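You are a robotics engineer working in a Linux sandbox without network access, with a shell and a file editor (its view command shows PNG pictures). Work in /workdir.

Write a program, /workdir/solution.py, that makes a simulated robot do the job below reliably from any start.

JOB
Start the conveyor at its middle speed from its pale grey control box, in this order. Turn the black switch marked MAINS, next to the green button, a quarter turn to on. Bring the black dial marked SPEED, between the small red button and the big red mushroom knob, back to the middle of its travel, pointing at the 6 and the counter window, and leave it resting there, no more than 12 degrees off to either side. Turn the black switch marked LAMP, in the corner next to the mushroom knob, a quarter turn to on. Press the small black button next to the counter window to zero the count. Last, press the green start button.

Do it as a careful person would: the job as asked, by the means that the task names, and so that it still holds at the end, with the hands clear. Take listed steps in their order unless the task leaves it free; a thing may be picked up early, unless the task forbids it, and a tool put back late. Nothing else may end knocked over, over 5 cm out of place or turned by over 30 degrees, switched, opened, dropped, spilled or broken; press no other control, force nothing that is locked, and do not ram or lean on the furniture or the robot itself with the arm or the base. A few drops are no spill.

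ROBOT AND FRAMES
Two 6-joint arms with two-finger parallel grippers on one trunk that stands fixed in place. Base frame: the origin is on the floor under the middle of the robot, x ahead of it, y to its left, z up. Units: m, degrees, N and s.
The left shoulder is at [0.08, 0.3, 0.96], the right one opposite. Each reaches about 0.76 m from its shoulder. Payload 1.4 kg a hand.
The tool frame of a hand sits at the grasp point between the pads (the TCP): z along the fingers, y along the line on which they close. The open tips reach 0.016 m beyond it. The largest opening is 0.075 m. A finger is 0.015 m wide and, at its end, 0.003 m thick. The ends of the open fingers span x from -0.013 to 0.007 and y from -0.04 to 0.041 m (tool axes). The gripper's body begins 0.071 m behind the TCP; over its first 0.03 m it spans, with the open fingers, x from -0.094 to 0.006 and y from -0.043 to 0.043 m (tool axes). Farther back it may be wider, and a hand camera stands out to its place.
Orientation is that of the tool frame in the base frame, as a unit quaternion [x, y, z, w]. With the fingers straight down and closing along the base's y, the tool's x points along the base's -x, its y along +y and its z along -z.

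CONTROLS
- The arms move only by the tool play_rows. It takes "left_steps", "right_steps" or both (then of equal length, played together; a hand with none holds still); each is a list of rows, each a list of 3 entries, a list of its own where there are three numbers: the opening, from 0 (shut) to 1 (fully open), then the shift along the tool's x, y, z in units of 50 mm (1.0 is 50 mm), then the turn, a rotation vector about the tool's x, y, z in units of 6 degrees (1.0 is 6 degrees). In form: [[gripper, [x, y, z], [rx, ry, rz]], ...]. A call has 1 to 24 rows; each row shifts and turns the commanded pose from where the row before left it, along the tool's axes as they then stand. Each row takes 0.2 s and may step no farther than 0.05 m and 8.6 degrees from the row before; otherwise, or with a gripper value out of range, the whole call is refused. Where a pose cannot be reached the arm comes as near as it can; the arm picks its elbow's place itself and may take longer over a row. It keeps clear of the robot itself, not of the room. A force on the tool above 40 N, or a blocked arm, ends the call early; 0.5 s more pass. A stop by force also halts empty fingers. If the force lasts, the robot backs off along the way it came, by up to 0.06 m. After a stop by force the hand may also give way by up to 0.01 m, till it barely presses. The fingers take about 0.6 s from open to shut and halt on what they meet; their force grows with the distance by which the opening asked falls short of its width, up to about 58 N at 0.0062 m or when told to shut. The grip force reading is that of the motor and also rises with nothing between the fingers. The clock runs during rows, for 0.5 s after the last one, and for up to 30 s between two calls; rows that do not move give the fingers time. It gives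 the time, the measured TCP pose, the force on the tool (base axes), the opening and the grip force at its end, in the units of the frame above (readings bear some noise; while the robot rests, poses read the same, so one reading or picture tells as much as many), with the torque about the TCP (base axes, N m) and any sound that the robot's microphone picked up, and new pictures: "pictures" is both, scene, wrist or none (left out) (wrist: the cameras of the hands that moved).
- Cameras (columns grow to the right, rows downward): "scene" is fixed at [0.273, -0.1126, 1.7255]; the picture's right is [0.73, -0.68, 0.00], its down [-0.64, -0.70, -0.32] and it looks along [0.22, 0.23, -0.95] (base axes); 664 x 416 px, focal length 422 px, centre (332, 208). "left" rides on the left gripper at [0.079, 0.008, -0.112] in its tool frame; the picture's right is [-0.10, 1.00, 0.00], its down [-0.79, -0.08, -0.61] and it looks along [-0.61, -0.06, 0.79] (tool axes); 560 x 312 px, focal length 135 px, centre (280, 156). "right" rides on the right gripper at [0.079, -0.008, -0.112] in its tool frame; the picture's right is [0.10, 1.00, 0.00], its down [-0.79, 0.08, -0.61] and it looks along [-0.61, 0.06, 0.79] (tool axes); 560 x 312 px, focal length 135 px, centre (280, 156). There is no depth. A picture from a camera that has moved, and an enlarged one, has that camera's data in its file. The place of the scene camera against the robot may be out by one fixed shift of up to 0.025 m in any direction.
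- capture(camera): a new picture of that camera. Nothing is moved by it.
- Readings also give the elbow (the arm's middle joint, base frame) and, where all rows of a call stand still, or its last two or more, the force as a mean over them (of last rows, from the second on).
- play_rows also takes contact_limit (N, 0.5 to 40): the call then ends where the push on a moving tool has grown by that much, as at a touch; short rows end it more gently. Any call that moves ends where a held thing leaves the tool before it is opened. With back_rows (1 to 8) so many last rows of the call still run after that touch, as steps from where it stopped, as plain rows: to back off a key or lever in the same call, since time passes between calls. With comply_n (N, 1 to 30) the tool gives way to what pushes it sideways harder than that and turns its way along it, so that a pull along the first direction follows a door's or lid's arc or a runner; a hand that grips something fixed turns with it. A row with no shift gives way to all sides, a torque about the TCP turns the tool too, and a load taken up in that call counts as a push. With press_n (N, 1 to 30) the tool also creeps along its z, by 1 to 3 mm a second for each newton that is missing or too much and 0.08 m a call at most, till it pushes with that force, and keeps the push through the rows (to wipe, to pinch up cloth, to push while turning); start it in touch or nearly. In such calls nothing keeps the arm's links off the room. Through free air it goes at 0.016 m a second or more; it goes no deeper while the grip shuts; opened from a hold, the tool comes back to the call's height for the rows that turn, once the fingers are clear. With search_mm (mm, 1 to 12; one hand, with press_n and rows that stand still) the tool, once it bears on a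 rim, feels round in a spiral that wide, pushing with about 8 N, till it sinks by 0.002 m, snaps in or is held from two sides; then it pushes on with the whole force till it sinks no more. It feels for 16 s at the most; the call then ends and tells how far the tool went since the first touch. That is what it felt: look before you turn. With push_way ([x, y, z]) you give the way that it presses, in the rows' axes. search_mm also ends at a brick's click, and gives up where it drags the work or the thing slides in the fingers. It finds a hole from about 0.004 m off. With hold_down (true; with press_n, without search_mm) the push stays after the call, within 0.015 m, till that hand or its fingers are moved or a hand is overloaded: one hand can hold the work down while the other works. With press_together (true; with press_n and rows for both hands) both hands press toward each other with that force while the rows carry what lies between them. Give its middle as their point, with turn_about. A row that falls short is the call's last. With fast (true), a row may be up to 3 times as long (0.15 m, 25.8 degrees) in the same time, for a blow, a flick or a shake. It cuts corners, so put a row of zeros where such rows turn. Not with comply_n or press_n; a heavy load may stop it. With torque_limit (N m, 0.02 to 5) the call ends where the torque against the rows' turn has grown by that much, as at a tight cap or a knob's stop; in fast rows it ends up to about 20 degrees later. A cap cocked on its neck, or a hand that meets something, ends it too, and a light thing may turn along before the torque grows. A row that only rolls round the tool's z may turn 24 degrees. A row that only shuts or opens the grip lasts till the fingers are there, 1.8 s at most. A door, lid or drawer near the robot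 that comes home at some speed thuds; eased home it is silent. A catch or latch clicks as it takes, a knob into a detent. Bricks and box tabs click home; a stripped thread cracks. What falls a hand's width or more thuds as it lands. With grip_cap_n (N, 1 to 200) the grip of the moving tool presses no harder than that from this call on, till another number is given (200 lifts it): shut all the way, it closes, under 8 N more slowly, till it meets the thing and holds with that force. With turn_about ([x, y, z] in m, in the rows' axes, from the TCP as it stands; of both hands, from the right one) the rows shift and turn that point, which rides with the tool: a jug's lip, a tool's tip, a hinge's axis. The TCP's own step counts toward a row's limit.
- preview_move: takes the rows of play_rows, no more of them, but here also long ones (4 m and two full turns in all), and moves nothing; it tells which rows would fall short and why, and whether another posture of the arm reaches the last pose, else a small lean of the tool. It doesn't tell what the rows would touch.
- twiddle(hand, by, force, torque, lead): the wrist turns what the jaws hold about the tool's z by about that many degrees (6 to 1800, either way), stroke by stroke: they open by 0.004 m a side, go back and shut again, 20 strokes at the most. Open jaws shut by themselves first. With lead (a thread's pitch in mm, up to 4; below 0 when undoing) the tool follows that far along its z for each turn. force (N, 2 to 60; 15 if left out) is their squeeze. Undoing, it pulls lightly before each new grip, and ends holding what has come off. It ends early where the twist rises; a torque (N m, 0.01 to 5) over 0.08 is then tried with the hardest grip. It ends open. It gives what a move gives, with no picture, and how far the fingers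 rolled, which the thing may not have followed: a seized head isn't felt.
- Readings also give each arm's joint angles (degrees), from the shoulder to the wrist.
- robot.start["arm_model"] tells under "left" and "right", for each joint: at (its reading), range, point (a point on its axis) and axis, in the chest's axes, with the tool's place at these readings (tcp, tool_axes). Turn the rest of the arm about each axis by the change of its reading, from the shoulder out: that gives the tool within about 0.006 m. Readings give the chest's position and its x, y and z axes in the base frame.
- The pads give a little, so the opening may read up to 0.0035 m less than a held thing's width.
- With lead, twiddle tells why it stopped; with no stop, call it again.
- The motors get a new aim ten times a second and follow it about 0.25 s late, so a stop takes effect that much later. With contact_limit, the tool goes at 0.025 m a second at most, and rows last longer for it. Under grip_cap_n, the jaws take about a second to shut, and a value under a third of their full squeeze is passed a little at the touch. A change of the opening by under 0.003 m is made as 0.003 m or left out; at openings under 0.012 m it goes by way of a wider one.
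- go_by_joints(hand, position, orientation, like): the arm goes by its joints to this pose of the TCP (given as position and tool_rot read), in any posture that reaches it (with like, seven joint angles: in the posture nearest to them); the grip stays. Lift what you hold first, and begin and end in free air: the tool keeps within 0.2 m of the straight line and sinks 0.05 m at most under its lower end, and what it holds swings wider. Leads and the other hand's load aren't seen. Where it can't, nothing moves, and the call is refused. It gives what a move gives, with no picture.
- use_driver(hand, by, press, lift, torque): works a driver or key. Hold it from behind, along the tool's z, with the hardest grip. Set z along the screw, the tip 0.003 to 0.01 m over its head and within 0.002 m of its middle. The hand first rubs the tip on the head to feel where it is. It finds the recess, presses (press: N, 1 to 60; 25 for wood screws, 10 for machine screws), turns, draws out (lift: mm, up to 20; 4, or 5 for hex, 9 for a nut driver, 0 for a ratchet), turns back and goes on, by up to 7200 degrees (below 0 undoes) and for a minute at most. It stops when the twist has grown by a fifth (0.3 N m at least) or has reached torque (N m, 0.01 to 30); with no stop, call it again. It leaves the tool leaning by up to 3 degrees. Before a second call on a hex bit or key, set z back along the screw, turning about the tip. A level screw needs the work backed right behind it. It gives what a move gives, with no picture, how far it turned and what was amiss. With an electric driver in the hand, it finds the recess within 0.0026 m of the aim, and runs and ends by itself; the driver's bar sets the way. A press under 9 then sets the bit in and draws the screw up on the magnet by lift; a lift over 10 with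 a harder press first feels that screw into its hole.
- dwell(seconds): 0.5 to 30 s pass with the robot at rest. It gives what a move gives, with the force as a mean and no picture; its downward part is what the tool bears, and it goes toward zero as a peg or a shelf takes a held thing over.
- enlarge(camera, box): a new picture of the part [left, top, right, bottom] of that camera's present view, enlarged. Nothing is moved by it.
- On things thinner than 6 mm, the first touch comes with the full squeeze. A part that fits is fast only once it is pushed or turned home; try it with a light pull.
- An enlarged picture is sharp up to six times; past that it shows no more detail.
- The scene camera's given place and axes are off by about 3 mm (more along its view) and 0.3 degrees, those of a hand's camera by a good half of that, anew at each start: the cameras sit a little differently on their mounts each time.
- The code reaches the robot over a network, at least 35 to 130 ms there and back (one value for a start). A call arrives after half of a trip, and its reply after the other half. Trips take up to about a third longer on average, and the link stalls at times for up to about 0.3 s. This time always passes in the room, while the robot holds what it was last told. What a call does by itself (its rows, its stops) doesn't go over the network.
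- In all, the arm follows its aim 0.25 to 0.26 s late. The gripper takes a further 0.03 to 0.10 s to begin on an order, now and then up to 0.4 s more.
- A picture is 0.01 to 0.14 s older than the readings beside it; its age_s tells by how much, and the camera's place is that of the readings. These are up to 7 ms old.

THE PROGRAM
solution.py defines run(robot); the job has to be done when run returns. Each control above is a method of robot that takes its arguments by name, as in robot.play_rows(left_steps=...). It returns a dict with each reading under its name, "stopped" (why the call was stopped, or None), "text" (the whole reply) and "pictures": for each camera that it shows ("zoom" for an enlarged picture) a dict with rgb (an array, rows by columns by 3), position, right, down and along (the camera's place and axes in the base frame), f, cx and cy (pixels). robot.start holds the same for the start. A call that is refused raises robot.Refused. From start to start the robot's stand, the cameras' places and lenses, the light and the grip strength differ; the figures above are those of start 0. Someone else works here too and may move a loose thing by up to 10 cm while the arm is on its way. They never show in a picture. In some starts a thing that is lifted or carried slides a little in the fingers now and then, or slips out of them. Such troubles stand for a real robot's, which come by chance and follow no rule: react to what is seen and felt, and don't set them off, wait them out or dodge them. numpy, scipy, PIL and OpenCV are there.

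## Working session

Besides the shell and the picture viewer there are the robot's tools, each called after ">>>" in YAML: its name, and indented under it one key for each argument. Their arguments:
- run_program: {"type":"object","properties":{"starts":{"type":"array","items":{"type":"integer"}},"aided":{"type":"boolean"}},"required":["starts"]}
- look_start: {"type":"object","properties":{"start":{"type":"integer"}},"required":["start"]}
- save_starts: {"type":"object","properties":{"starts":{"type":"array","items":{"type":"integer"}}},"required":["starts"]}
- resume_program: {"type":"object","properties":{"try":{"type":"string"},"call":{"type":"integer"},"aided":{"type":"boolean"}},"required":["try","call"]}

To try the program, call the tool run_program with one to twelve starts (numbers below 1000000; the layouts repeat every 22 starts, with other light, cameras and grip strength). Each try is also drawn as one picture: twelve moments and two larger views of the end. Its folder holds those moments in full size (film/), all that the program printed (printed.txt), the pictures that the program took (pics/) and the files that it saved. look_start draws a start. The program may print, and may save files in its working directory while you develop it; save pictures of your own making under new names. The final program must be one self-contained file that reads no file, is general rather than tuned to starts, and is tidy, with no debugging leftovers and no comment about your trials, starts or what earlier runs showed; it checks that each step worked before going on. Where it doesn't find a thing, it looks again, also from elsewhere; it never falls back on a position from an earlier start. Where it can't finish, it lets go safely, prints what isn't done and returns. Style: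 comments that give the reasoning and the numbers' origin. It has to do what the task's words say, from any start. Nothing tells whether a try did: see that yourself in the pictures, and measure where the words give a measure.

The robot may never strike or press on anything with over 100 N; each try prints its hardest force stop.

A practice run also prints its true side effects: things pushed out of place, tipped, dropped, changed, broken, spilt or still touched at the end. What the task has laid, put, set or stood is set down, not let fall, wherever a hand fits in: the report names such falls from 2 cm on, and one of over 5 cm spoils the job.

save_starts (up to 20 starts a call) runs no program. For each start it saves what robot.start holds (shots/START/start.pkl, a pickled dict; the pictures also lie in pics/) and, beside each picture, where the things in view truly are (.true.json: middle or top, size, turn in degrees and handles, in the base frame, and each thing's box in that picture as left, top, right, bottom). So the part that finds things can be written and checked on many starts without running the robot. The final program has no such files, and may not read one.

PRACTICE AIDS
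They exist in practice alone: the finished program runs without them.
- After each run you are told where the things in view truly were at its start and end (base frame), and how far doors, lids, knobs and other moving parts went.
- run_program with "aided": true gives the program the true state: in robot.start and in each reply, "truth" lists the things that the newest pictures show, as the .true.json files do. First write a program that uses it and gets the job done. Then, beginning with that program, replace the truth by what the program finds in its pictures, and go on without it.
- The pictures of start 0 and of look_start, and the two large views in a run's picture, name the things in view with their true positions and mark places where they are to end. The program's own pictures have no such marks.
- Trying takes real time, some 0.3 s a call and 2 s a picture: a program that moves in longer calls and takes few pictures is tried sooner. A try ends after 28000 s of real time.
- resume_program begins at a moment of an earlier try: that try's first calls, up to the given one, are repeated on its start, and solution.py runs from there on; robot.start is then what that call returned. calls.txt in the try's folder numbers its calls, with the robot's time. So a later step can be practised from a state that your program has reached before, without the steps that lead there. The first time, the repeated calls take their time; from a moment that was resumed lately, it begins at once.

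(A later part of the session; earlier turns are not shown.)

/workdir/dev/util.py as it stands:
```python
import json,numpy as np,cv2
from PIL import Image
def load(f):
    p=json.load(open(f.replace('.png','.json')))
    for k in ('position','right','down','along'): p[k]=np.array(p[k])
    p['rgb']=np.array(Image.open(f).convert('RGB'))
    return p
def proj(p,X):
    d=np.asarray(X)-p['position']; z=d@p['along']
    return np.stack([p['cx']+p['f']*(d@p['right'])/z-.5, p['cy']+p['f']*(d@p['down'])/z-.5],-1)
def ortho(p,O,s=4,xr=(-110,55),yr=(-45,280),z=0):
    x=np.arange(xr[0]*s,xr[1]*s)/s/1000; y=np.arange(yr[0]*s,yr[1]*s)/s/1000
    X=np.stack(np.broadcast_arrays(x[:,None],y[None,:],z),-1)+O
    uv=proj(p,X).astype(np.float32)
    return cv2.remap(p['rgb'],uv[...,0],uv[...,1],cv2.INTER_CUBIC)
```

View /workdir/view/a.png

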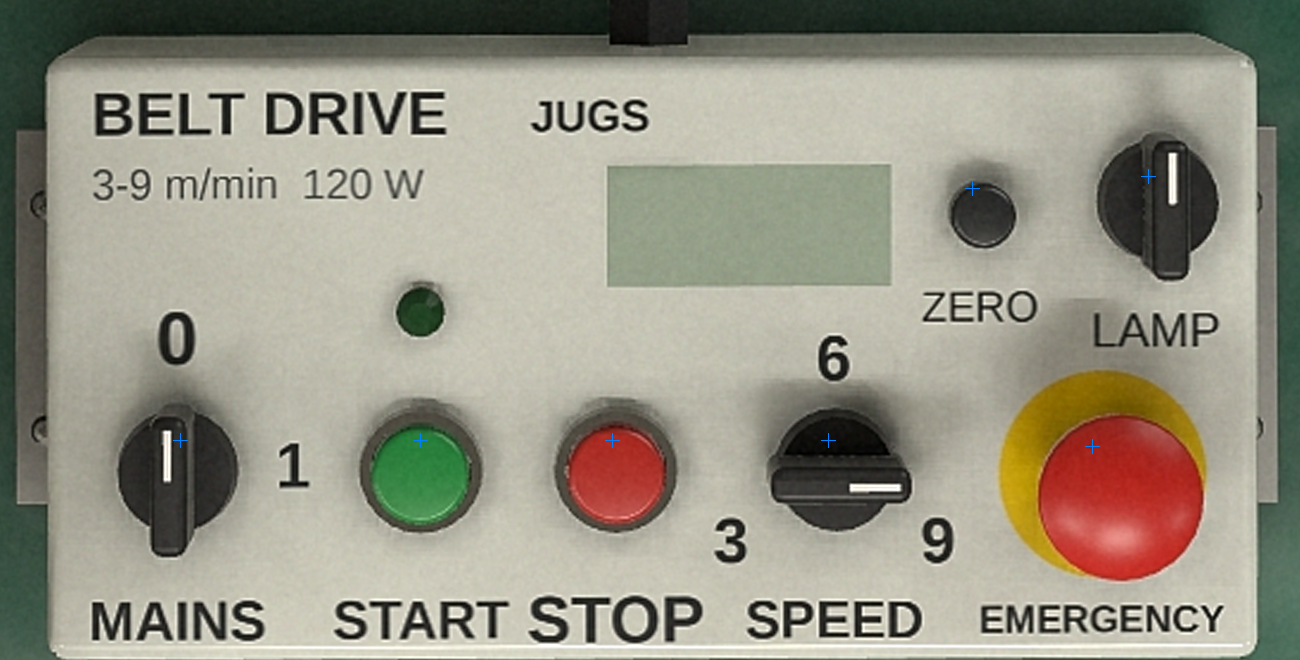

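```bash
cd /workdir; cat > dev/o2.py <<'E'
import sys; sys.path.insert(0,'dev')
from util import *
p=load('runs/003_start1/pics/004_zoom.png')
o=ortho(p,np.array([.562,-.027,.795]),xr=(-110,60))
g=cv2.cvtColor(o,cv2.COLOR_RGB2GRAY).astype(np.float32)
bg=cv2.GaussianBlur(cv2.morphologyEx(g,cv2.MORPH_CLOSE,np.ones((25,25))),(0,0),4)
d=1-g/bg
W={'BELT':(88,85,252,142),'DRIVE':(258,85,452,142),'JUGS':(525,92,656,140),'3-9':(88,160,156,208),'m/min':(160,160,284,208),'120 W':(298,160,430,208),
'0':(150,305,204,372),'1':(270,436,316,494),'3':(708,512,754,568),'6':(810,330,856,386),'9':(915,512,960,568),'ZERO':(916,286,1044,330),'LAMP':(1086,308,1226,354),
'MAINS':(85,594,272,644),'START':(328,594,515,644),'STOP':(522,590,710,645),'SPEED':(740,594,930,644),'EMERGENCY':(974,598,1230,640)}
for k,(a,b,c,e) in W.items():
    s=cv2.resize(d[b:e,a:c],None,fx=4,fy=4,interpolation=cv2.INTER_CUBIC); m=s>0.5*np.percentile(s,99)
    ys,xs=np.nonzero(m)
    l,r,t,bo=a+xs.min()/4-.5,a+(xs.max()+1)/4-.5,b+ys.min()/4-.5,b+(ys.max()+1)/4-.5
    print(f'("{k}", {((t+bo)/2-466)/4.052:.1f}, {((l+r)/2-177)/4.052:.1f}, {(bo-t)/4.052:.1f}, {(r-l)/4.052:.1f}),', round(m.sum()/((r-l)*(bo-t)*16),2))
E
python3 dev/o2.py; python3 -c "
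from PIL import ImageFont, features
print(features.check('freetype2'), ImageFont.load_default(40).getname())"
```

```text
("BELT", -86.9, -1.8, 10.4, 36.8), 0.43
("DRIVE", -87.2, 44.1, 10.5, 44.3), 0.47
("JUGS", -86.5, 101.7, 8.0, 28.8), 0.4
("3-9", -69.5, -13.7, 7.7, 14.0), 0.32
("m/min", -69.7, 10.9, 8.0, 26.9), 0.27
("120 W", -69.7, 46.1, 7.5, 29.2), 0.3
("0", -31.6, -0.2, 13.0, 8.9), 0.58
("1", -0.2, 28.8, 10.9, 7.3), 0.41
("3", 18.3, 136.5, 11.0, 7.7), 0.52
("6", -26.7, 162.0, 11.1, 7.5), 0.58
("9", 18.3, 187.7, 11.2, 7.5), 0.6
("ZERO", -39.5, 198.0, 7.7, 28.1), 0.36
("LAMP", -33.7, 241.6, 8.3, 30.6), 0.35
("MAINS", 38.1, 0.2, 9.9, 42.4), 0.47
("START", 38.0, 60.2, 9.4, 43.0), 0.4
("STOP", 37.8, 108.1, 11.7, 42.8), 0.42
("SPEED", 37.9, 162.1, 9.4, 42.9), 0.46
("EMERGENCY", 37.7, 228.3, 6.9, 59.7), 0.46
True ('Aileron', 'Regular')
```

```bash
cd /workdir; cat > dev/o3.py <<'E'
import sys; sys.path.insert(0,'dev')
from util import *
from PIL import ImageFont, ImageDraw
p=load('runs/003_start1/pics/004_zoom.png')
o=ortho(p,np.array([.562,-.027,.795]),xr=(-110,60))
g=cv2.cvtColor(o,cv2.COLOR_RGB2GRAY).astype(np.float32)
MARKS=[("BELT", -86.9, -1.8, 10.4, 36.8),("DRIVE", -87.2, 44.1, 10.5, 44.3),("JUGS", -86.5, 101.7, 8.0, 28.8),("3-9", -69.5, -13.7, 7.7, 14.0),("m/min", -69.7, 10.9, 8.0, 26.9),("120 W", -69.7, 46.1, 7.5, 29.2),("0", -31.6, -0.2, 13.0, 8.9),("1", -0.2, 28.8, 10.9, 7.3),("3", 18.3, 136.5, 11.0, 7.7),("6", -26.7, 162.0, 11.1, 7.5),("9", 18.3, 187.7, 11.2, 7.5),("ZERO", -39.5, 198.0, 7.7, 28.1),("LAMP", -33.7, 241.6, 8.3, 30.6),("MAINS", 38.1, 0.2, 9.9, 42.4),("START", 38.0, 60.2, 9.4, 43.0),("STOP", 37.8, 108.1, 11.7, 42.8),("SPEED", 37.9, 162.1, 9.4, 42.9),("EMERGENCY", 37.7, 228.3, 6.9, 59.7)]
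def her(t,th):
    im=np.zeros((200,1000),np.uint8); cv2.putText(im,t,(20,140),cv2.FONT_HERSHEY_SIMPLEX,4,255,th); return im
def ail(t,sw):
    im=Image.new('L',(1000,200)); ImageDraw.Draw(im).text((20,20),t,255,ImageFont.load_default(120),stroke_width=sw,stroke_fill=255); return np.array(im)
S=4.052
for t,x,y,h,w in MARKS:
    out=[]
    for f,a in ((her,9),(her,14),(ail,0),(ail,2),(ail,4)):
        im=f(t,a); bx,by,bw,bh=cv2.boundingRect(im); im=im[by:by+bh,bx:bx+bw].astype(np.float32)
        tp=cv2.resize(im,(round(w*S),round(h*S)),interpolation=cv2.INTER_AREA); tp=np.pad(tp,8); tp=cv2.GaussianBlur(tp,(0,0),2.4)
        r=cv2.matchTemplate(cv2.GaussianBlur(-g,(0,0),2.2),tp,cv2.TM_CCOEFF_NORMED); _,m,_,l=cv2.minMaxLoc(r)
        out.append('%.2f(%4.1f,%4.1f)'%(m,(l[1]+(tp.shape[0]-1)/2-466)/S-x,(l[0]+(tp.shape[1]-1)/2-177)/S-y))
    print('%-10s'%t,*out)
E
python3 dev/o3.py
```

```text
BELT       0.95(-0.1, 0.1) 0.96(-0.1, 0.1) 0.86(-0.1, 0.8) 0.88(-0.1, 0.6) 0.87(-0.1, 0.6)
DRIVE      0.93( 0.1,-0.0) 0.95( 0.1,-0.0) 0.91( 0.1,-0.3) 0.94( 0.1,-0.3) 0.93( 0.1,-0.3)
JUGS       0.95(-0.0,-0.0) 0.95(-0.0,-0.0) 0.94(-0.0,-0.0) 0.95(-0.0,-0.3) 0.92(-0.0,-0.3)
3-9        0.72( 0.2,-0.1) 0.74( 0.2,-0.1) 0.94(-0.1,-0.1) 0.91(-0.1,-0.1) 0.85(-0.1, 0.1)
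m/min      0.58(-0.0, 0.5) 0.59(-0.0,-0.0) 0.96( 0.2,-0.0) 0.95( 0.2,-0.0) 0.92( 0.2,-0.0)
120 W      0.73(-0.0,-0.3) 0.75(-0.0,-0.3) 0.95(-0.0,-0.1) 0.93(-0.0,-0.1) 0.88(-0.0,-0.1)
0          0.87( 0.0, 0.1) 0.93( 0.0, 0.1) 0.88( 0.0, 0.1) 0.95( 0.0, 0.1) 0.96( 0.0, 0.1)
1          0.85( 0.1,-2.3) 0.82( 0.1,-2.0) 0.83( 0.3,-2.5) 0.82( 0.1,-2.3) 0.80( 0.1,-2.0)
3          0.77( 0.2,-0.0) 0.83( 0.5,-0.0) 0.95(-0.0,-0.0) 0.97(-0.0,-0.0) 0.95(-0.0,-0.0)
6          0.90( 0.0, 0.0) 0.91( 0.0, 0.0) 0.88( 0.0, 0.0) 0.89( 0.0, 0.0) 0.85( 0.0, 0.0)
9          0.95(-0.3,-0.3) 0.97(-0.3,-0.0) 0.93(-0.3,-0.0) 0.96(-0.3,-0.0) 0.93(-0.0,-0.0)
ZERO       0.90( 0.0,-0.4) 0.88( 0.0,-0.4) 0.90( 0.0,-0.2) 0.87( 0.0,-0.2) 0.82( 0.0,-0.2)
LAMP       0.82( 0.0, 0.4) 0.80( 0.0, 0.4) 0.82( 0.0,-0.1) 0.83( 0.0,-0.1) 0.81( 0.0,-0.1)
MAINS      0.87( 0.0, 0.7) 0.87( 0.0, 0.7) 0.92( 0.0,-0.3) 0.94( 0.0,-0.3) 0.92( 0.0,-0.3)
START      0.96( 0.1, 0.1) 0.95(-0.1, 0.1) 0.93(-0.1, 0.1) 0.94(-0.1, 0.1) 0.92(-0.1, 0.1)
STOP       0.93( 0.2, 0.5) 0.95( 0.2, 0.5) 0.91( 0.2, 0.2) 0.96(-0.0, 0.2) 0.96(-0.0, 0.2)
SPEED      0.90(-0.0,-0.3) 0.93(-0.0,-0.3) 0.93(-0.0, 0.2) 0.94(-0.0, 0.2) 0.91(-0.0, 0.2)
EMERGENCY  0.95(-0.1, 0.4) 0.94(-0.1, 0.4) 0.92(-0.1, 0.4) 0.92(-0.1, 0.4) 0.89(-0.1, 0.4)
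```

```bash
cd /workdir; cat >> dev/o3.py <<'E'
print()
from scipy.optimize import minimize
G=cv2.GaussianBlur(-g,(0,0),2.2)
for t,x,y,h,w in MARKS:
    im=ail(t,2); bx,by,bw,bh=cv2.boundingRect(im); im=np.pad(im[by:by+bh,bx:bx+bw].astype(np.float32),60)
    im=cv2.GaussianBlur(im,(0,0),2.4/S*bh/h)
    xs,ys=np.meshgrid(np.arange(-h/2-2,h/2+2,.25)+x,np.arange(-w/2-2,w/2+2,.25)+y,indexing='ij')
    I=cv2.remap(G,(ys*S+177).astype(np.float32),(xs*S+466).astype(np.float32),cv2.INTER_LINEAR)
    from scipy.ndimage import map_coordinates
    def f(v):
        tp=map_coordinates(im,[(xs-v[0])/v[2]*bh+60+(bh-1)/2,(ys-v[1])/v[3]*bw+60+(bw-1)/2],order=1)
        return -np.corrcoef(tp.ravel(),I.ravel())[0,1]
    v0=np.array([x,y,h,w]) if t!='1' else np.array([x,27.6,h,4.9])
    r=minimize(f,v0,method='Nelder-Mead',options=dict(initial_simplex=np.vstack([v0,v0+np.eye(4)*.4])))
    print(f'    ("{t}", {r.x[0]:.1f}, {r.x[1]:.1f}, {r.x[2]:.1f}, {r.x[3]:.1f}),  # {-r.fun:.2f}')
E
python3 dev/o3.py | tail -18
```

```text
    ("BELT", -87.0, -1.1, 10.3, 37.0),  # 0.89
    ("DRIVE", -87.1, 43.7, 10.5, 44.2),  # 0.95
    ("JUGS", -86.6, 101.5, 7.8, 29.1),  # 0.96
    ("3-9", -69.5, -13.8, 7.9, 14.8),  # 0.94
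    ("m/min", -69.6, 10.9, 7.7, 27.1),  # 0.96
    ("120 W", -69.7, 46.1, 7.7, 29.8),  # 0.95
    ("0", -31.5, -0.2, 13.0, 8.5),  # 0.96
    ("1", -0.2, 27.4, 10.9, 4.8),  # 0.88
    ("3", 18.3, 136.4, 11.1, 7.7),  # 0.97
    ("6", -26.6, 161.9, 11.3, 7.2),  # 0.90
    ("9", 18.1, 187.7, 11.1, 7.3),  # 0.96
    ("ZERO", -39.4, 197.8, 7.8, 29.1),  # 0.90
    ("LAMP", -33.5, 241.5, 8.4, 30.5),  # 0.83
    ("MAINS", 38.1, -0.1, 10.0, 42.5),  # 0.94
    ("START", 38.0, 60.2, 9.7, 43.0),  # 0.95
    ("STOP", 37.8, 108.3, 11.4, 42.2),  # 0.97
    ("SPEED", 37.8, 162.4, 9.2, 43.7),  # 0.96
    ("EMERGENCY", 37.6, 228.6, 6.8, 60.4),  # 0.94
```

```bash
cd /workdir; cat > dev/vis.py <<'E'
import itertools
from functools import lru_cache

import cv2
import numpy as np
from PIL import Image, ImageDraw, ImageFont
from scipy.spatial.transform import Rotation

MM = 0.001
UP = np.array([0.0, 0.0, 1.0])
PRINT = [
    ("BELT", -87.0, -1.1, 10.3, 37.0), ("DRIVE", -87.1, 43.7, 10.5, 44.2),
    ("JUGS", -86.6, 101.5, 7.8, 29.1), ("3-9", -69.5, -13.8, 7.9, 14.8),
    ("m/min", -69.6, 10.9, 7.7, 27.1), ("120 W", -69.7, 46.1, 7.7, 29.8),
    ("0", -31.5, -0.2, 13.0, 8.5), ("1", -0.2, 27.4, 10.9, 4.8),
    ("3", 18.3, 136.4, 11.1, 7.7), ("6", -26.6, 161.9, 11.3, 7.2),
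    ("9", 18.1, 187.7, 11.1, 7.3), ("ZERO", -39.4, 197.8, 7.8, 29.1),
    ("LAMP", -33.5, 241.5, 8.4, 30.5), ("MAINS", 38.1, -0.1, 10.0, 42.5),
    ("START", 38.0, 60.2, 9.7, 43.0), ("STOP", 37.8, 108.3, 11.4, 42.2),
    ("SPEED", 37.8, 162.4, 9.2, 43.7), ("EMERGENCY", 37.6, 228.6, 6.8, 60.4),
]


def turn(vector):
    return Rotation.from_rotvec(vector).as_matrix()


class Pose:
    def __init__(self, R, p):
        self.R, self.p = np.asarray(R, float), np.asarray(p, float)

    def __call__(self, points):
        return np.asarray(points) @ self.R.T + self.p

    def __matmul__(self, other):
        return Pose(self.R @ other.R, self(other.p))

    @property
    def inv(self):
        return Pose(self.R.T, -self.R.T @ self.p)


class Picture:
    def __init__(self, shot):
        self.rgb = np.asarray(shot["rgb"], np.uint8)
        self.grey = cv2.cvtColor(self.rgb, cv2.COLOR_RGB2GRAY).astype(np.float32)
        axes = np.column_stack([shot["right"], shot["down"], shot["along"]])
        self.pose = Pose(Rotation.from_matrix(axes).as_matrix(), shot["position"])
        self.f = shot["f"]
        self.centre = np.array([shot["cx"], shot["cy"]]) - 0.5

    def pixel(self, points):
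        local = self.pose.inv(points)
        return self.centre + self.f * local[..., :2] / np.maximum(local[..., 2:], 1e-4)

    def ray(self, pixels):
        flat = (np.asarray(pixels) - self.centre) / self.f
        return np.concatenate([flat, np.ones_like(flat[..., :1])], -1) @ self.pose.R.T

    def shows(self, points):
        uv = self.pixel(points)
        return np.all((uv >= 0) & (uv <= np.array(self.grey.shape[::-1]) - 1), -1)

    def sample(self, points, image=None):
        uv = np.clip(self.pixel(points), -9, 9999).astype(np.float32)
        return cv2.remap(self.grey if image is None else image, uv[..., 0], uv[..., 1], cv2.INTER_LINEAR, borderMode=cv2.BORDER_REPLICATE)


CELL = 0.5


def grid(centre, rows, columns, cell=CELL * MM):
    x = (np.arange(rows) - (rows - 1) / 2) * cell
    y = (np.arange(columns) - (columns - 1) / 2) * cell
    return centre + np.stack(np.broadcast_arrays(x[:, None], y[None, :], 0.0), -1)


@lru_cache(None)
def glyphs(text, height, width):
    sheet = Image.new("L", (1000, 200))
    ImageDraw.Draw(sheet).text((20, 20), text, 255, ImageFont.load_default(120), stroke_width=2)
    ink = np.array(sheet.crop(sheet.getbbox()), np.float32)
    size = round(width / CELL), round(height / CELL)
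    return np.pad(cv2.resize(ink, size, interpolation=cv2.INTER_AREA), 4)


def match_print(pic, panel, reach):
    marks, rays, info = [], [], []
    for text, x, y, height, width in PRINT:
        mark = np.array([x, y, 0]) * MM
        if not pic.shows(panel(mark)):
            continue
        px = pic.pixel(panel(mark + MM * np.array([[0, 0, 0], [1, 0, 0], [0, 1, 0]])))
        jac = (px[1:] - px[0]).T
        if np.linalg.svd(jac)[1][1] < 0.3:
            continue
        spread = np.linalg.norm(np.linalg.inv(jac), axis=1)
        own = np.hypot(0.5, 0.7 * spread) / CELL
        model = cv2.GaussianBlur(glyphs(text, height, width), (0, 0), own[1], sigmaY=own[0], borderType=cv2.BORDER_CONSTANT)
        n = int(reach / CELL)
        patch = pic.sample(panel(grid(mark, model.shape[0] + 2 * n, model.shape[1] + 2 * n)))
        patch = cv2.GaussianBlur(patch, (0, 0), 0.5 / CELL)
        paper = cv2.morphologyEx(patch, cv2.MORPH_CLOSE, np.ones((13, 13)))
        ink = 1 - (patch + 5) / (paper + 5)
        ink += np.random.default_rng(0).normal(0, 0.005, ink.shape).astype(np.float32)
        score = cv2.matchTemplate(ink, model, cv2.TM_CCOEFF_NORMED)
        i, j = np.unravel_index(score.argmax(), score.shape)
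        if score[i, j] < 0.6 or not (0 < i < 2 * n and 0 < j < 2 * n):
            continue
        def peak(a, b, c):
            return 0.5 * (a - c) / (a - 2 * b + c - 1e-9)
        shift = np.array([i - n + peak(*score[i - 1:i + 2, j]), j - n + peak(*score[i, j - 1:j + 2]), 0])
        marks.append(mark)
        rays.append(panel(mark + shift * CELL * MM) - pic.pose.p)
        info.append((text, round(float(score[i, j]), 2)))
    return np.array(marks), np.array(rays), info


def fit_panel(pic, prior, panel, marks, rays, slack, tolerance):
    """Gauss-Newton on the six numbers that move the prior pose."""
    pivot = prior(marks.mean(0))
    scale = np.repeat(slack, 3)

    def moved(v):
        R = turn(v[3:] * scale[3:])
        return Pose(R @ prior.R, R @ (prior.p - pivot) + pivot + v[:3] * scale[:3])

    def misses(v):
        pose = moved(v)
        eye, way = pose.inv(pic.pose.p), rays @ pose.R
        return (eye - way * eye[2] / way[:, 2:] - marks)[:, :2] / MM

    def linear(v):
        r = misses(v)
        return r, np.stack([(misses(v + 1e-4 * e) - r) / 1e-4 for e in np.eye(6)], -1)

    v = np.concatenate([panel(marks.mean(0)) - pivot, Rotation.from_matrix(panel.R @ prior.R.T).as_rotvec()]) / scale
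    r, J = linear(v)
    noise = 0.3
    trios = np.array(list(itertools.combinations(range(len(marks)), 3)))
    A, b = J[trios].reshape(-1, 6, 6) / noise, r[trios].reshape(-1, 6, 1) / noise
    At = A.transpose(0, 2, 1)
    steps = -np.linalg.solve(At @ A + np.eye(6), At @ b + v[:, None])[..., 0]
    off = np.linalg.norm(r + np.einsum("nij,kj->kni", J, steps), axis=-1) / tolerance
    best = (np.minimum(off, 1) ** 2).sum(1) + 0.03 * ((v + steps) ** 2).sum(1)
    keep = off[best.argmin()] < 1
    for _ in range(6):
        w = np.repeat(keep / noise, 2)
        if _ > 1:
            w = w / np.repeat(np.sqrt(1 + (r ** 2).sum(1) / 0.6 ** 2), 2)
        A = J.reshape(-1, 6) * w[:, None]
        H = A.T @ A + np.eye(6)
        v = v - np.linalg.solve(H, A.T @ (r.ravel() * w) + v)
        r, J = linear(v)
    keep = np.linalg.norm(r, axis=1) < 1.2
    cov = np.linalg.inv(H)
    def doubt(point):
        G = np.stack([(moved(v + 1e-4 * e).inv(point) - moved(v).inv(point)) / 1e-4 for e in np.eye(6)], -1)
        return np.sqrt(np.diag(G @ cov @ G.T))
    return moved(v), keep, r, doubt


def locate(pic, prior, slack=(0.01, 0.06), reaches=(30, 10, 3)):
    panel = prior
    for reach in reaches:
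        marks, rays, info = match_print(pic, panel, reach)
        if len(marks) < 4:
            return None
        panel, keep, r, doubt = fit_panel(pic, prior, panel, marks, rays, slack, 1 + reach / 10)
    if keep.sum() < 4:
        return None
    return panel, keep, r, info, doubt
E
cat > dev/t1.py <<'E'
import sys,pickle,time; sys.path.insert(0,'dev')
from vis import *
np.set_printoptions(precision=1,suppress=True,linewidth=200)
L=pickle.load(open('runs/004_start2/log.pkl','rb'))
T0=Pose(np.eye(3),[.612,-.027,.795])
for tag,r in L:
    pic=Picture(r['pictures']['zoom']); t=time.time()
    o=locate(pic,T0)
    if o is None: print(tag,None); continue
    P,keep,res,info,doubt=o
    cam=pic.pose.p; tip=cam+pic.pose.R@np.array([0,0,.15])
    print(tag,'%.2fs'%(time.time()-t),keep.sum(),len(keep),'rms %.2f'%np.sqrt((res[keep]**2).sum(1).mean()),'tip true-read',(T0(P.inv(tip))-tip)*1000,'cam',(T0(P.inv(cam))-cam)*1000,'rot',-np.degrees(Rotation.from_matrix(P.R).as_rotvec()),'sd',doubt(tip)*1000)
    print('    ',' '.join('%s:%.2f(%.1f,%.1f)'%(a,b,*c) for (a,b),c in zip(info,res)))
E
python3 dev/t1.py
```

```text
scene 0.08s 12 12 rms 0.05 tip true-read [ -6.    4.4 -10.8] cam [ -5.6   4.6 -10.8] rot [-0.1  0.1  0.1] sd [11.6 10.4  3.4]
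     BELT:0.89(-0.0,0.0) DRIVE:0.94(-0.0,0.0) JUGS:0.95(-0.0,0.0) 3-9:0.82(0.0,-0.1) m/min:0.95(0.0,0.0) 120 W:0.93(0.0,-0.0) 0:0.99(-0.1,0.0) 1:0.87(0.0,-0.0) 3:0.98(-0.0,0.0) MAINS:0.75(0.0,-0.0) START:0.94(-0.0,0.0) STOP:0.97(0.0,-0.0)
scene 0.05s 9 9 rms 0.08 tip true-read [ -5.8  -0.2 -11.5] cam [ -5.5  -0.9 -11.7] rot [0.3 0.1 0.1] sd [10.9  8.5  4.5]
     JUGS:0.77(0.1,0.1) 3:0.97(-0.0,0.0) 6:0.95(-0.1,0.0) 9:0.96(0.1,-0.0) ZERO:0.93(-0.0,-0.0) LAMP:0.93(-0.1,0.0) STOP:0.73(0.1,-0.1) SPEED:0.96(0.0,-0.0) EMERGENCY:0.92(0.1,0.0)
over 0.07s 11 11 rms 0.24 tip true-read [ 4.8 -5.4 11.6] cam [ 1.  -5.   4.9] rot [-0.8 -2.8  0.3] sd [0.7 0.8 0.5]
     BELT:0.92(-0.1,-0.0) 3-9:0.96(-0.1,-0.0) m/min:0.96(0.0,0.0) 120 W:0.95(-0.0,-0.0) 0:0.98(-0.1,0.0) 1:0.73(0.7,-0.1) 3:0.96(0.0,-0.1) 6:0.94(-0.0,0.0) START:0.90(-0.1,0.1) STOP:0.95(-0.1,0.0) SPEED:0.91(0.1,-0.0)
m50 0.02s 4 4 rms 0.03 tip true-read [-1.9 -1.8  2.1] cam [-2.4 -2.  -0.5] rot [-0.2 -1.   0.1] sd [0.9 0.8 0.8]
     1:0.89(0.0,-0.0) MAINS:0.72(-0.0,-0.0) START:0.94(-0.0,0.0) STOP:0.96(0.0,-0.0)
m30 0.03s 5 5 rms 0.08 tip true-read [-1.3 -2.4  0.9] cam [-2.  -3.1 -1.6] rot [ 0.  -1.   0.3] sd [1.5 0.8 1.4]
     0:0.99(-0.0,0.1) 1:0.90(0.0,-0.1) 3:0.74(-0.1,0.1) START:0.92(-0.0,0.0) STOP:0.94(0.1,-0.1)
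m30b 0.04s 5 5 rms 0.06 tip true-read [-2.1 -4.2 -0. ] cam [-2.9 -4.9 -2.5] rot [ 0.1 -1.   0.3] sd [1.6 0.8 1.2]
     0:0.99(-0.0,0.0) 1:0.93(0.1,-0.1) 3:0.96(-0.0,0.0) START:0.91(-0.0,0.1) STOP:0.93(0.0,-0.0)
m45 0.04s 7 7 rms 0.10 tip true-read [-2.9 -1.9 -0.2] cam [-4.  -2.6 -2.1] rot [-0.1 -0.9  0.4] sd [0.2 0.5 0.3]
     BELT:0.76(-0.0,0.1) 3-9:0.96(-0.0,-0.1) m/min:0.75(0.1,-0.1) 0:0.99(-0.1,-0.0) 1:0.90(0.1,-0.1) MAINS:0.66(0.0,0.1) START:0.93(-0.0,0.0)
m90 0.04s 8 8 rms 0.04 tip true-read [-3.1 -0.6 -1.7] cam [-4.9 -0.9 -2.5] rot [-0.  -0.9  0.4] sd [0.3 0.5 0.3]
     BELT:0.91(-0.0,-0.0) DRIVE:0.76(-0.0,0.1) 3-9:0.96(-0.0,-0.0) m/min:0.96(0.1,0.0) 120 W:0.95(0.0,-0.1) 0:0.99(-0.1,0.0) 1:0.92(0.0,-0.0) MAINS:0.86(0.0,0.0)
d90 0.07s 10 10 rms 0.15 tip true-read [-4.5 -3.6 -0.3] cam [-6.3 -3.4 -1. ] rot [-0.1 -1.  -0. ] sd [0.3 0.2 0.4]
     JUGS:0.94(-0.1,0.1) 1:0.88(0.4,-0.1) 3:0.94(-0.1,0.0) 6:0.95(-0.0,0.0) 9:0.95(0.1,0.0) ZERO:0.94(0.0,-0.0) MAINS:0.83(-0.1,0.0) START:0.93(-0.0,0.0) STOP:0.93(-0.1,-0.1) SPEED:0.93(-0.0,-0.0)
d0 0.06s 11 11 rms 0.12 tip true-read [-1.4 -4.9 -0.2] cam [-2.4 -4.4 -2.6] rot [-0.1 -1.  -0.2] sd [0.3 0.2 0.3]
     0:0.99(-0.1,0.0) 1:0.90(0.2,-0.0) 3:0.81(-0.1,-0.2) 6:0.84(0.1,-0.0) 9:0.95(0.1,0.0) ZERO:0.65(-0.0,0.1) LAMP:0.64(-0.1,-0.1) MAINS:0.78(-0.1,-0.1) START:0.91(-0.0,0.1) STOP:0.93(-0.1,0.1) SPEED:0.74(0.1,0.1)
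l0 0.07s 11 11 rms 0.14 tip true-read [-1.1 -4.9  0.2] cam [-3.  -4.7 -2.1] rot [-0.2 -1.2  0. ] sd [0.4 0.2 0.5]
     DRIVE:0.60(-0.3,0.1) JUGS:0.94(0.0,-0.0) 120 W:0.92(0.1,-0.1) 0:0.97(-0.0,-0.0) 1:0.90(0.3,-0.1) 6:0.92(-0.0,0.0) ZERO:0.92(0.0,-0.1) MAINS:0.79(-0.1,-0.0) START:0.87(-0.0,0.1) STOP:0.88(0.0,0.1) SPEED:0.61(-0.0,-0.0)
l90 0.08s 4 4 rms 0.20 tip true-read [-3.1 -0.3 -0.1] cam [-4.7 -0.3 -0.2] rot [ 0.  -0.8  0. ] sd [0.5 0.4 0.8]
     JUGS:0.77(-0.2,0.0) 1:0.68(0.2,0.0) LAMP:0.93(0.1,0.0) SPEED:0.83(-0.2,-0.1)
shut 0.08s 7 7 rms 0.09 tip true-read [-3.3 -0.6 -0.6] cam [-5.8 -0.2 -1.1] rot [-0.2 -1.   0.3] sd [0.4 0.6 1.2]
     6:0.94(0.1,0.0) ZERO:0.92(-0.0,-0.0) LAMP:0.94(-0.0,0.0) MAINS:0.78(0.1,-0.0) START:0.89(-0.1,-0.0) STOP:0.91(-0.1,0.1) SPEED:0.83(0.1,-0.0)
shutzoom None
```

```bash
cd /workdir; cat > dev/t2.py <<'E'
import sys,pickle,time; sys.path.insert(0,'dev')
from vis import *
np.set_printoptions(precision=2,suppress=True,linewidth=200)
L=pickle.load(open('runs/004_start2/log.pkl','rb'))
T0=Pose(np.eye(3),[.612,-.027,.795])
V=[]
for tag,r in L:
    pic=Picture(r['pictures']['zoom']); o=locate(pic,T0)
    if o: V.append((tag,pic,o[0]))
for name,c in (('mains',(-8,0)),('dial',(0,170)),('lamp',(-74,242))):
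    A=np.zeros((3,3));b=np.zeros(3);rs=[]
    for tag,pic,P in V:
        G=grid(np.array([*c,22])*MM,200,200,.1*MM)
        if not pic.shows(P(G)).all(): continue
        g=pic.sample(P(G)); th=g-cv2.morphologyEx(g,cv2.MORPH_OPEN,np.ones((45,45)))
        n,lab,st,ce=cv2.connectedComponentsWithStats((th>.5*th.max()).astype(np.uint8))
        k=1+st[1:,4].argmax(); 
        if th.max()<60 or not 1500<st[k,4]<5000: continue
        X=G[lab==k].mean(0); e=P.inv(pic.pose.p); d=(X-e)/np.linalg.norm(X-e)
        Q=np.eye(3)-np.outer(d,d); A+=Q;b+=Q@e; rs.append((tag,Q,e,st[k,2:4]/10))
    X=np.linalg.solve(A,b); print(name,X/MM,[(t,round(np.linalg.norm(Q@(X-e))/MM,2),s) for t,Q,e,s in rs])
def circ(c,r,z): 
    a=np.linspace(0,2*np.pi,60); return np.stack([c[0]+r*np.cos(a),c[1]+r*np.sin(a),z+0*a],-1)*MM
def rect(c,a,b,z): return np.array([[c[0]+i*a,c[1]+j*b,z] for i,j in((1,1),(1,-1),(-1,-1),(-1,1),(1,1))])*MM
S=[circ((0,0),14.5,0),circ((0,0),14.5,5),rect((0,0),17,4.5,22),circ((0,60),12,10),circ((0,60),15,0),circ((0,108),12,10),circ((0,162),14.5,5),rect((0,162),4.5,17,22),circ((-66,242),14.5,5),rect((-66,242),17,4.5,22),circ((-63,198),8,10),circ((-63,198),8,0),circ((1.5,228),20,28)]
ims=[]
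for tag,c in (('m30b',(0,0,10)),('m45',(0,0,10)),('m90',(0,0,10)),('m30b',(0,60,5)),('d0',(0,162,10)),('d90',(0,162,10)),('d90',(-63,198,5)),('l0',(-63,198,5)),('d0',(0,228,20))):
    _,pic,P=[v for v in V if v[0]==tag][0]
    u=np.round(pic.pixel(P(np.array(c)*MM))).astype(int); K=4;h=50
    im=np.pad(pic.rgb,((h,h),(h,h),(0,0)))[u[1]:u[1]+2*h,u[0]:u[0]+2*h]
    im=cv2.resize((255*(im/255)**.6).astype(np.uint8),None,fx=K,fy=K,interpolation=cv2.INTER_CUBIC)
    for s in S:
        q=(pic.pixel(P(s))-u+h+.5)*K-.5
        cv2.polylines(im,[np.clip(q,-5000,5000).round().astype(np.int32)],False,(0,160,255),1)
    ims.append(im)
Image.fromarray(np.vstack([np.hstack(ims[i:i+3]) for i in (0,3,6)])).save('view/a.png')
E
python3 dev/t2.py
```

```text
mains [-7.21 -0.15 24.76] [('scene', np.float64(0.37), array([ 2. , 12.4])), ('over', np.float64(0.34), array([ 2.1, 11.9])), ('m50', np.float64(0.14), array([ 2.2, 11.5])), ('m30', np.float64(0.32), array([ 2.2, 10.2])), ('m30b', np.float64(0.55), array([2.2, 9.4])), ('m45', np.float64(0.18), array([ 2.7, 10.9])), ('m90', np.float64(0.4), array([ 2.6, 12.9])), ('d90', np.float64(0.3), array([ 3.3, 13.2])), ('d0', np.float64(0.21), array([ 3. , 11.7])), ('l0', np.float64(0.17), array([ 3.4, 12.3]))]
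dial [ -1.05 172.14  26.15] [('scene', np.float64(2.67), array([12.4,  2. ])), ('over', np.float64(8.32), array([ 1.6, 14.3])), ('d90', np.float64(1.57), array([13. ,  2.4])), ('d0', np.float64(1.85), array([12. ,  2.1])), ('l0', np.float64(1.85), array([12.2,  2.5])), ('l90', np.float64(0.9), array([13.7,  2.4])), ('shut', np.float64(0.97), array([13.4,  2.6]))]
lamp [-73.51 241.6   25.  ] [('scene', np.float64(0.25), array([ 2. , 12.4])), ('l0', np.float64(0.05), array([ 2.4, 13. ])), ('l90', np.float64(0.4), array([ 2.6, 12.7])), ('shut', np.float64(0.11), array([ 2.6, 13.1]))]
```

View /workdir/view/a.png

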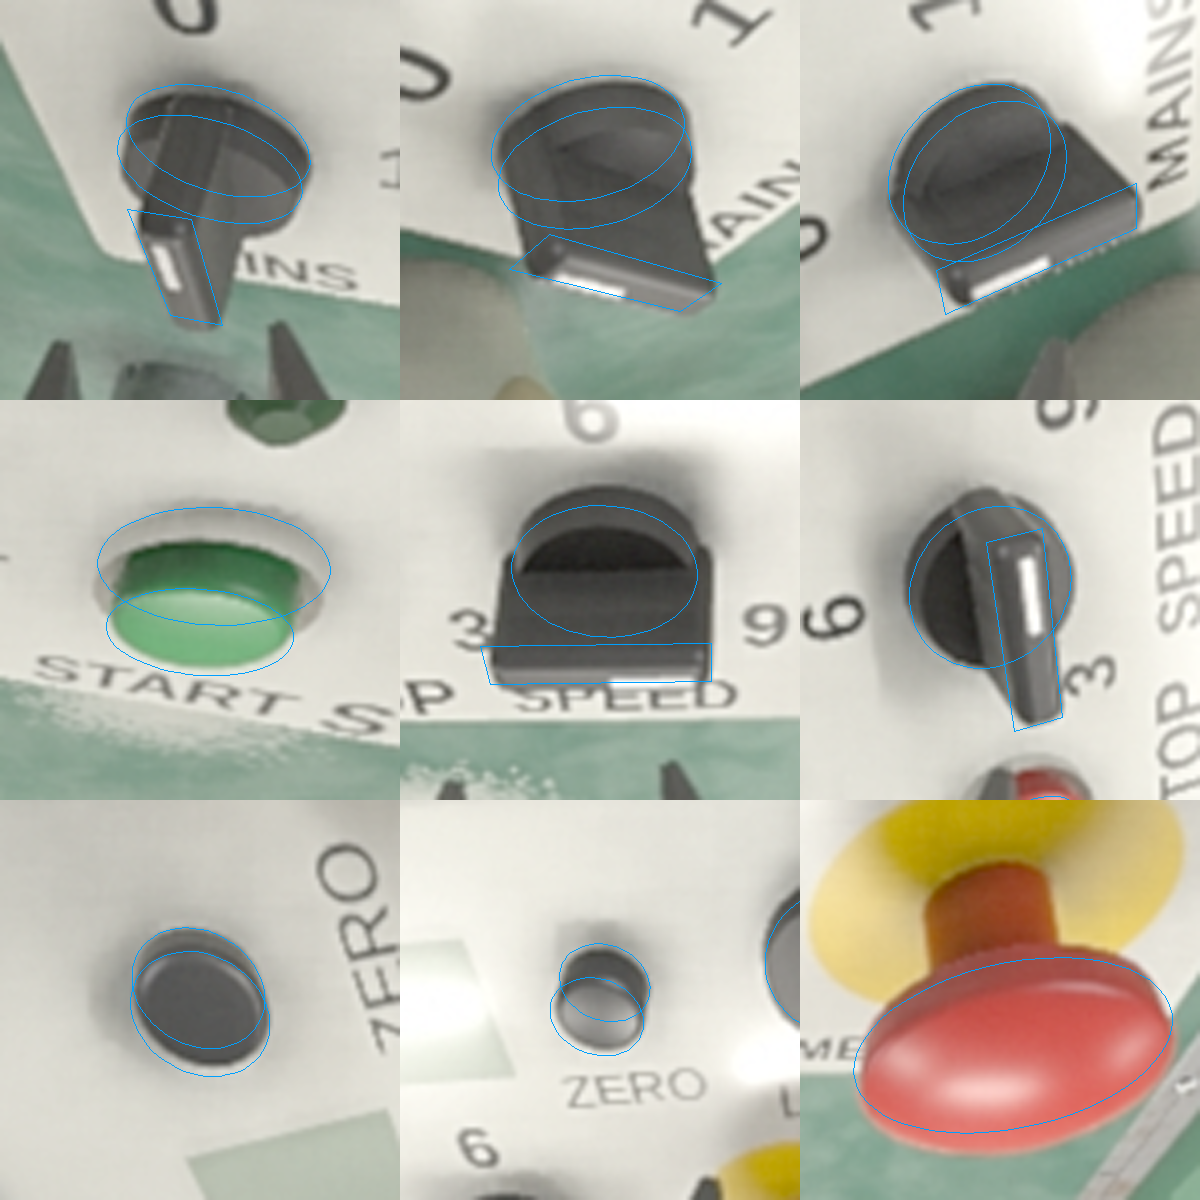

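```bash
cd /workdir; cat > dev/arm.py <<'E'


from scipy.optimize import least_squares
import pickle
JOINTS = [0, 1, 3, 4, 5, 6]
class Arm:
    def __init__(self, robot, side="left"):
        self.robot, self.side = robot, side
        model = robot.start["arm_model"][side]
        chest = Pose(np.array(robot.start["chest axes"]).T, robot.start["chest position"])
        self.home = np.array(model["at"])[JOINTS]
        self.limits = np.array(model["range"])[JOINTS]
        self.points = chest(np.array(model["point"])[JOINTS])
        axes = np.array(model["axis"])[JOINTS] @ chest.R.T
        self.axes = axes / np.linalg.norm(axes, axis=1, keepdims=True)
        self.tool0 = chest @ Pose(Rotation.from_matrix(np.array(model["tool_axes"]).T).as_matrix(), model["tcp"])
        self.aim = self.home.copy()
        self.opening = 1.0
        self.read(robot.start)

    def read(self, reply):
        self.reply = reply
        self.q = np.array(reply[self.side + "_joint angles"])[JOINTS]
        self.tool = Pose(Rotation.from_quat(reply[self.side + "_tool_rot"]).as_matrix(), reply[self.side + "_position"])
        self.width = reply[self.side + "_gripper_width"]

    def fk(self, q):
        pose = Pose(np.eye(3), np.zeros(3))
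        for R, point in zip(turn(self.axes * np.radians(q - self.home)[:, None]), self.points):
            pose = pose @ Pose(R, point - R @ point)
        return pose @ self.tool0

    def play(self, path, opening=None, **options):
        if opening is not None:
            self.opening = opening
        rows, last = [], self.fk(self.aim)
        for q in path:
            pose = self.fk(q)
            step = last.inv @ pose
            rows.append([self.opening, list(step.p / 0.05), list(Rotation.from_matrix(step.R).as_rotvec(degrees=True) / 6)])
            last = pose
        for i in range(0, len(rows), 24):
            self.read(self.robot.play_rows(**{self.side + "_steps": rows[i:i + 24]}, **options))
        self.aim = np.array(path[-1], float)

    def to(self, q, opening=None, step=4, **options):
        q=np.array(q,float)
        n = int(max(1, np.ceil(np.abs(q - self.aim).max() / step),np.ceil(np.linalg.norm(self.fk(q).p-self.fk(self.aim).p)/.02)))
        self.play([self.aim + (q - self.aim) * (i + 1) / n for i in range(n)], opening, **options)
E
cat > dev/exp.py <<'E'

def run(robot):
    np.set_printoptions(precision=2,suppress=True,linewidth=200)
    A=Arm(robot)
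    def show(tag): print(tag,'aim-q',A.aim-A.q,'fk-read',(A.fk(A.q).p-A.tool.p)*1000,A.reply['stopped'],[v for k,v in A.reply.items() if 'reach' in k])
    q0=np.array([15,50,52,35,90,0.])
    A.to(q0); show('q0')
    for s in (3,-3,3,-3):
        A.to(q0+s); show(f'{s:+d}')
    A.to(q0+3,step=1);show('slow+');A.to(q0-3,step=1);show('slow-')
    for i in range(5): A.to(A.aim+.3); show('inc')
    if robot.start['pictures']['scene']['position'][0]>.39 and robot.start['pictures']['scene']['position'][1]>0:
        A.to([25,40,70,-20,90,-90],0)
        robot.dwell(seconds=1)
        p=Picture(robot.start['pictures']['scene']); u,v=p.pixel(A.tool([0,0,-.02]))
        r=robot.enlarge(camera='scene',box=[int(u-55),int(v-35),int(u+55),int(v+35)])
        pickle.dump((A.tool.R,A.tool.p,r),open('log.pkl','wb'))
E
cat dev/vis.py dev/arm.py dev/exp.py > solution.py
```

```text
(no output)
```

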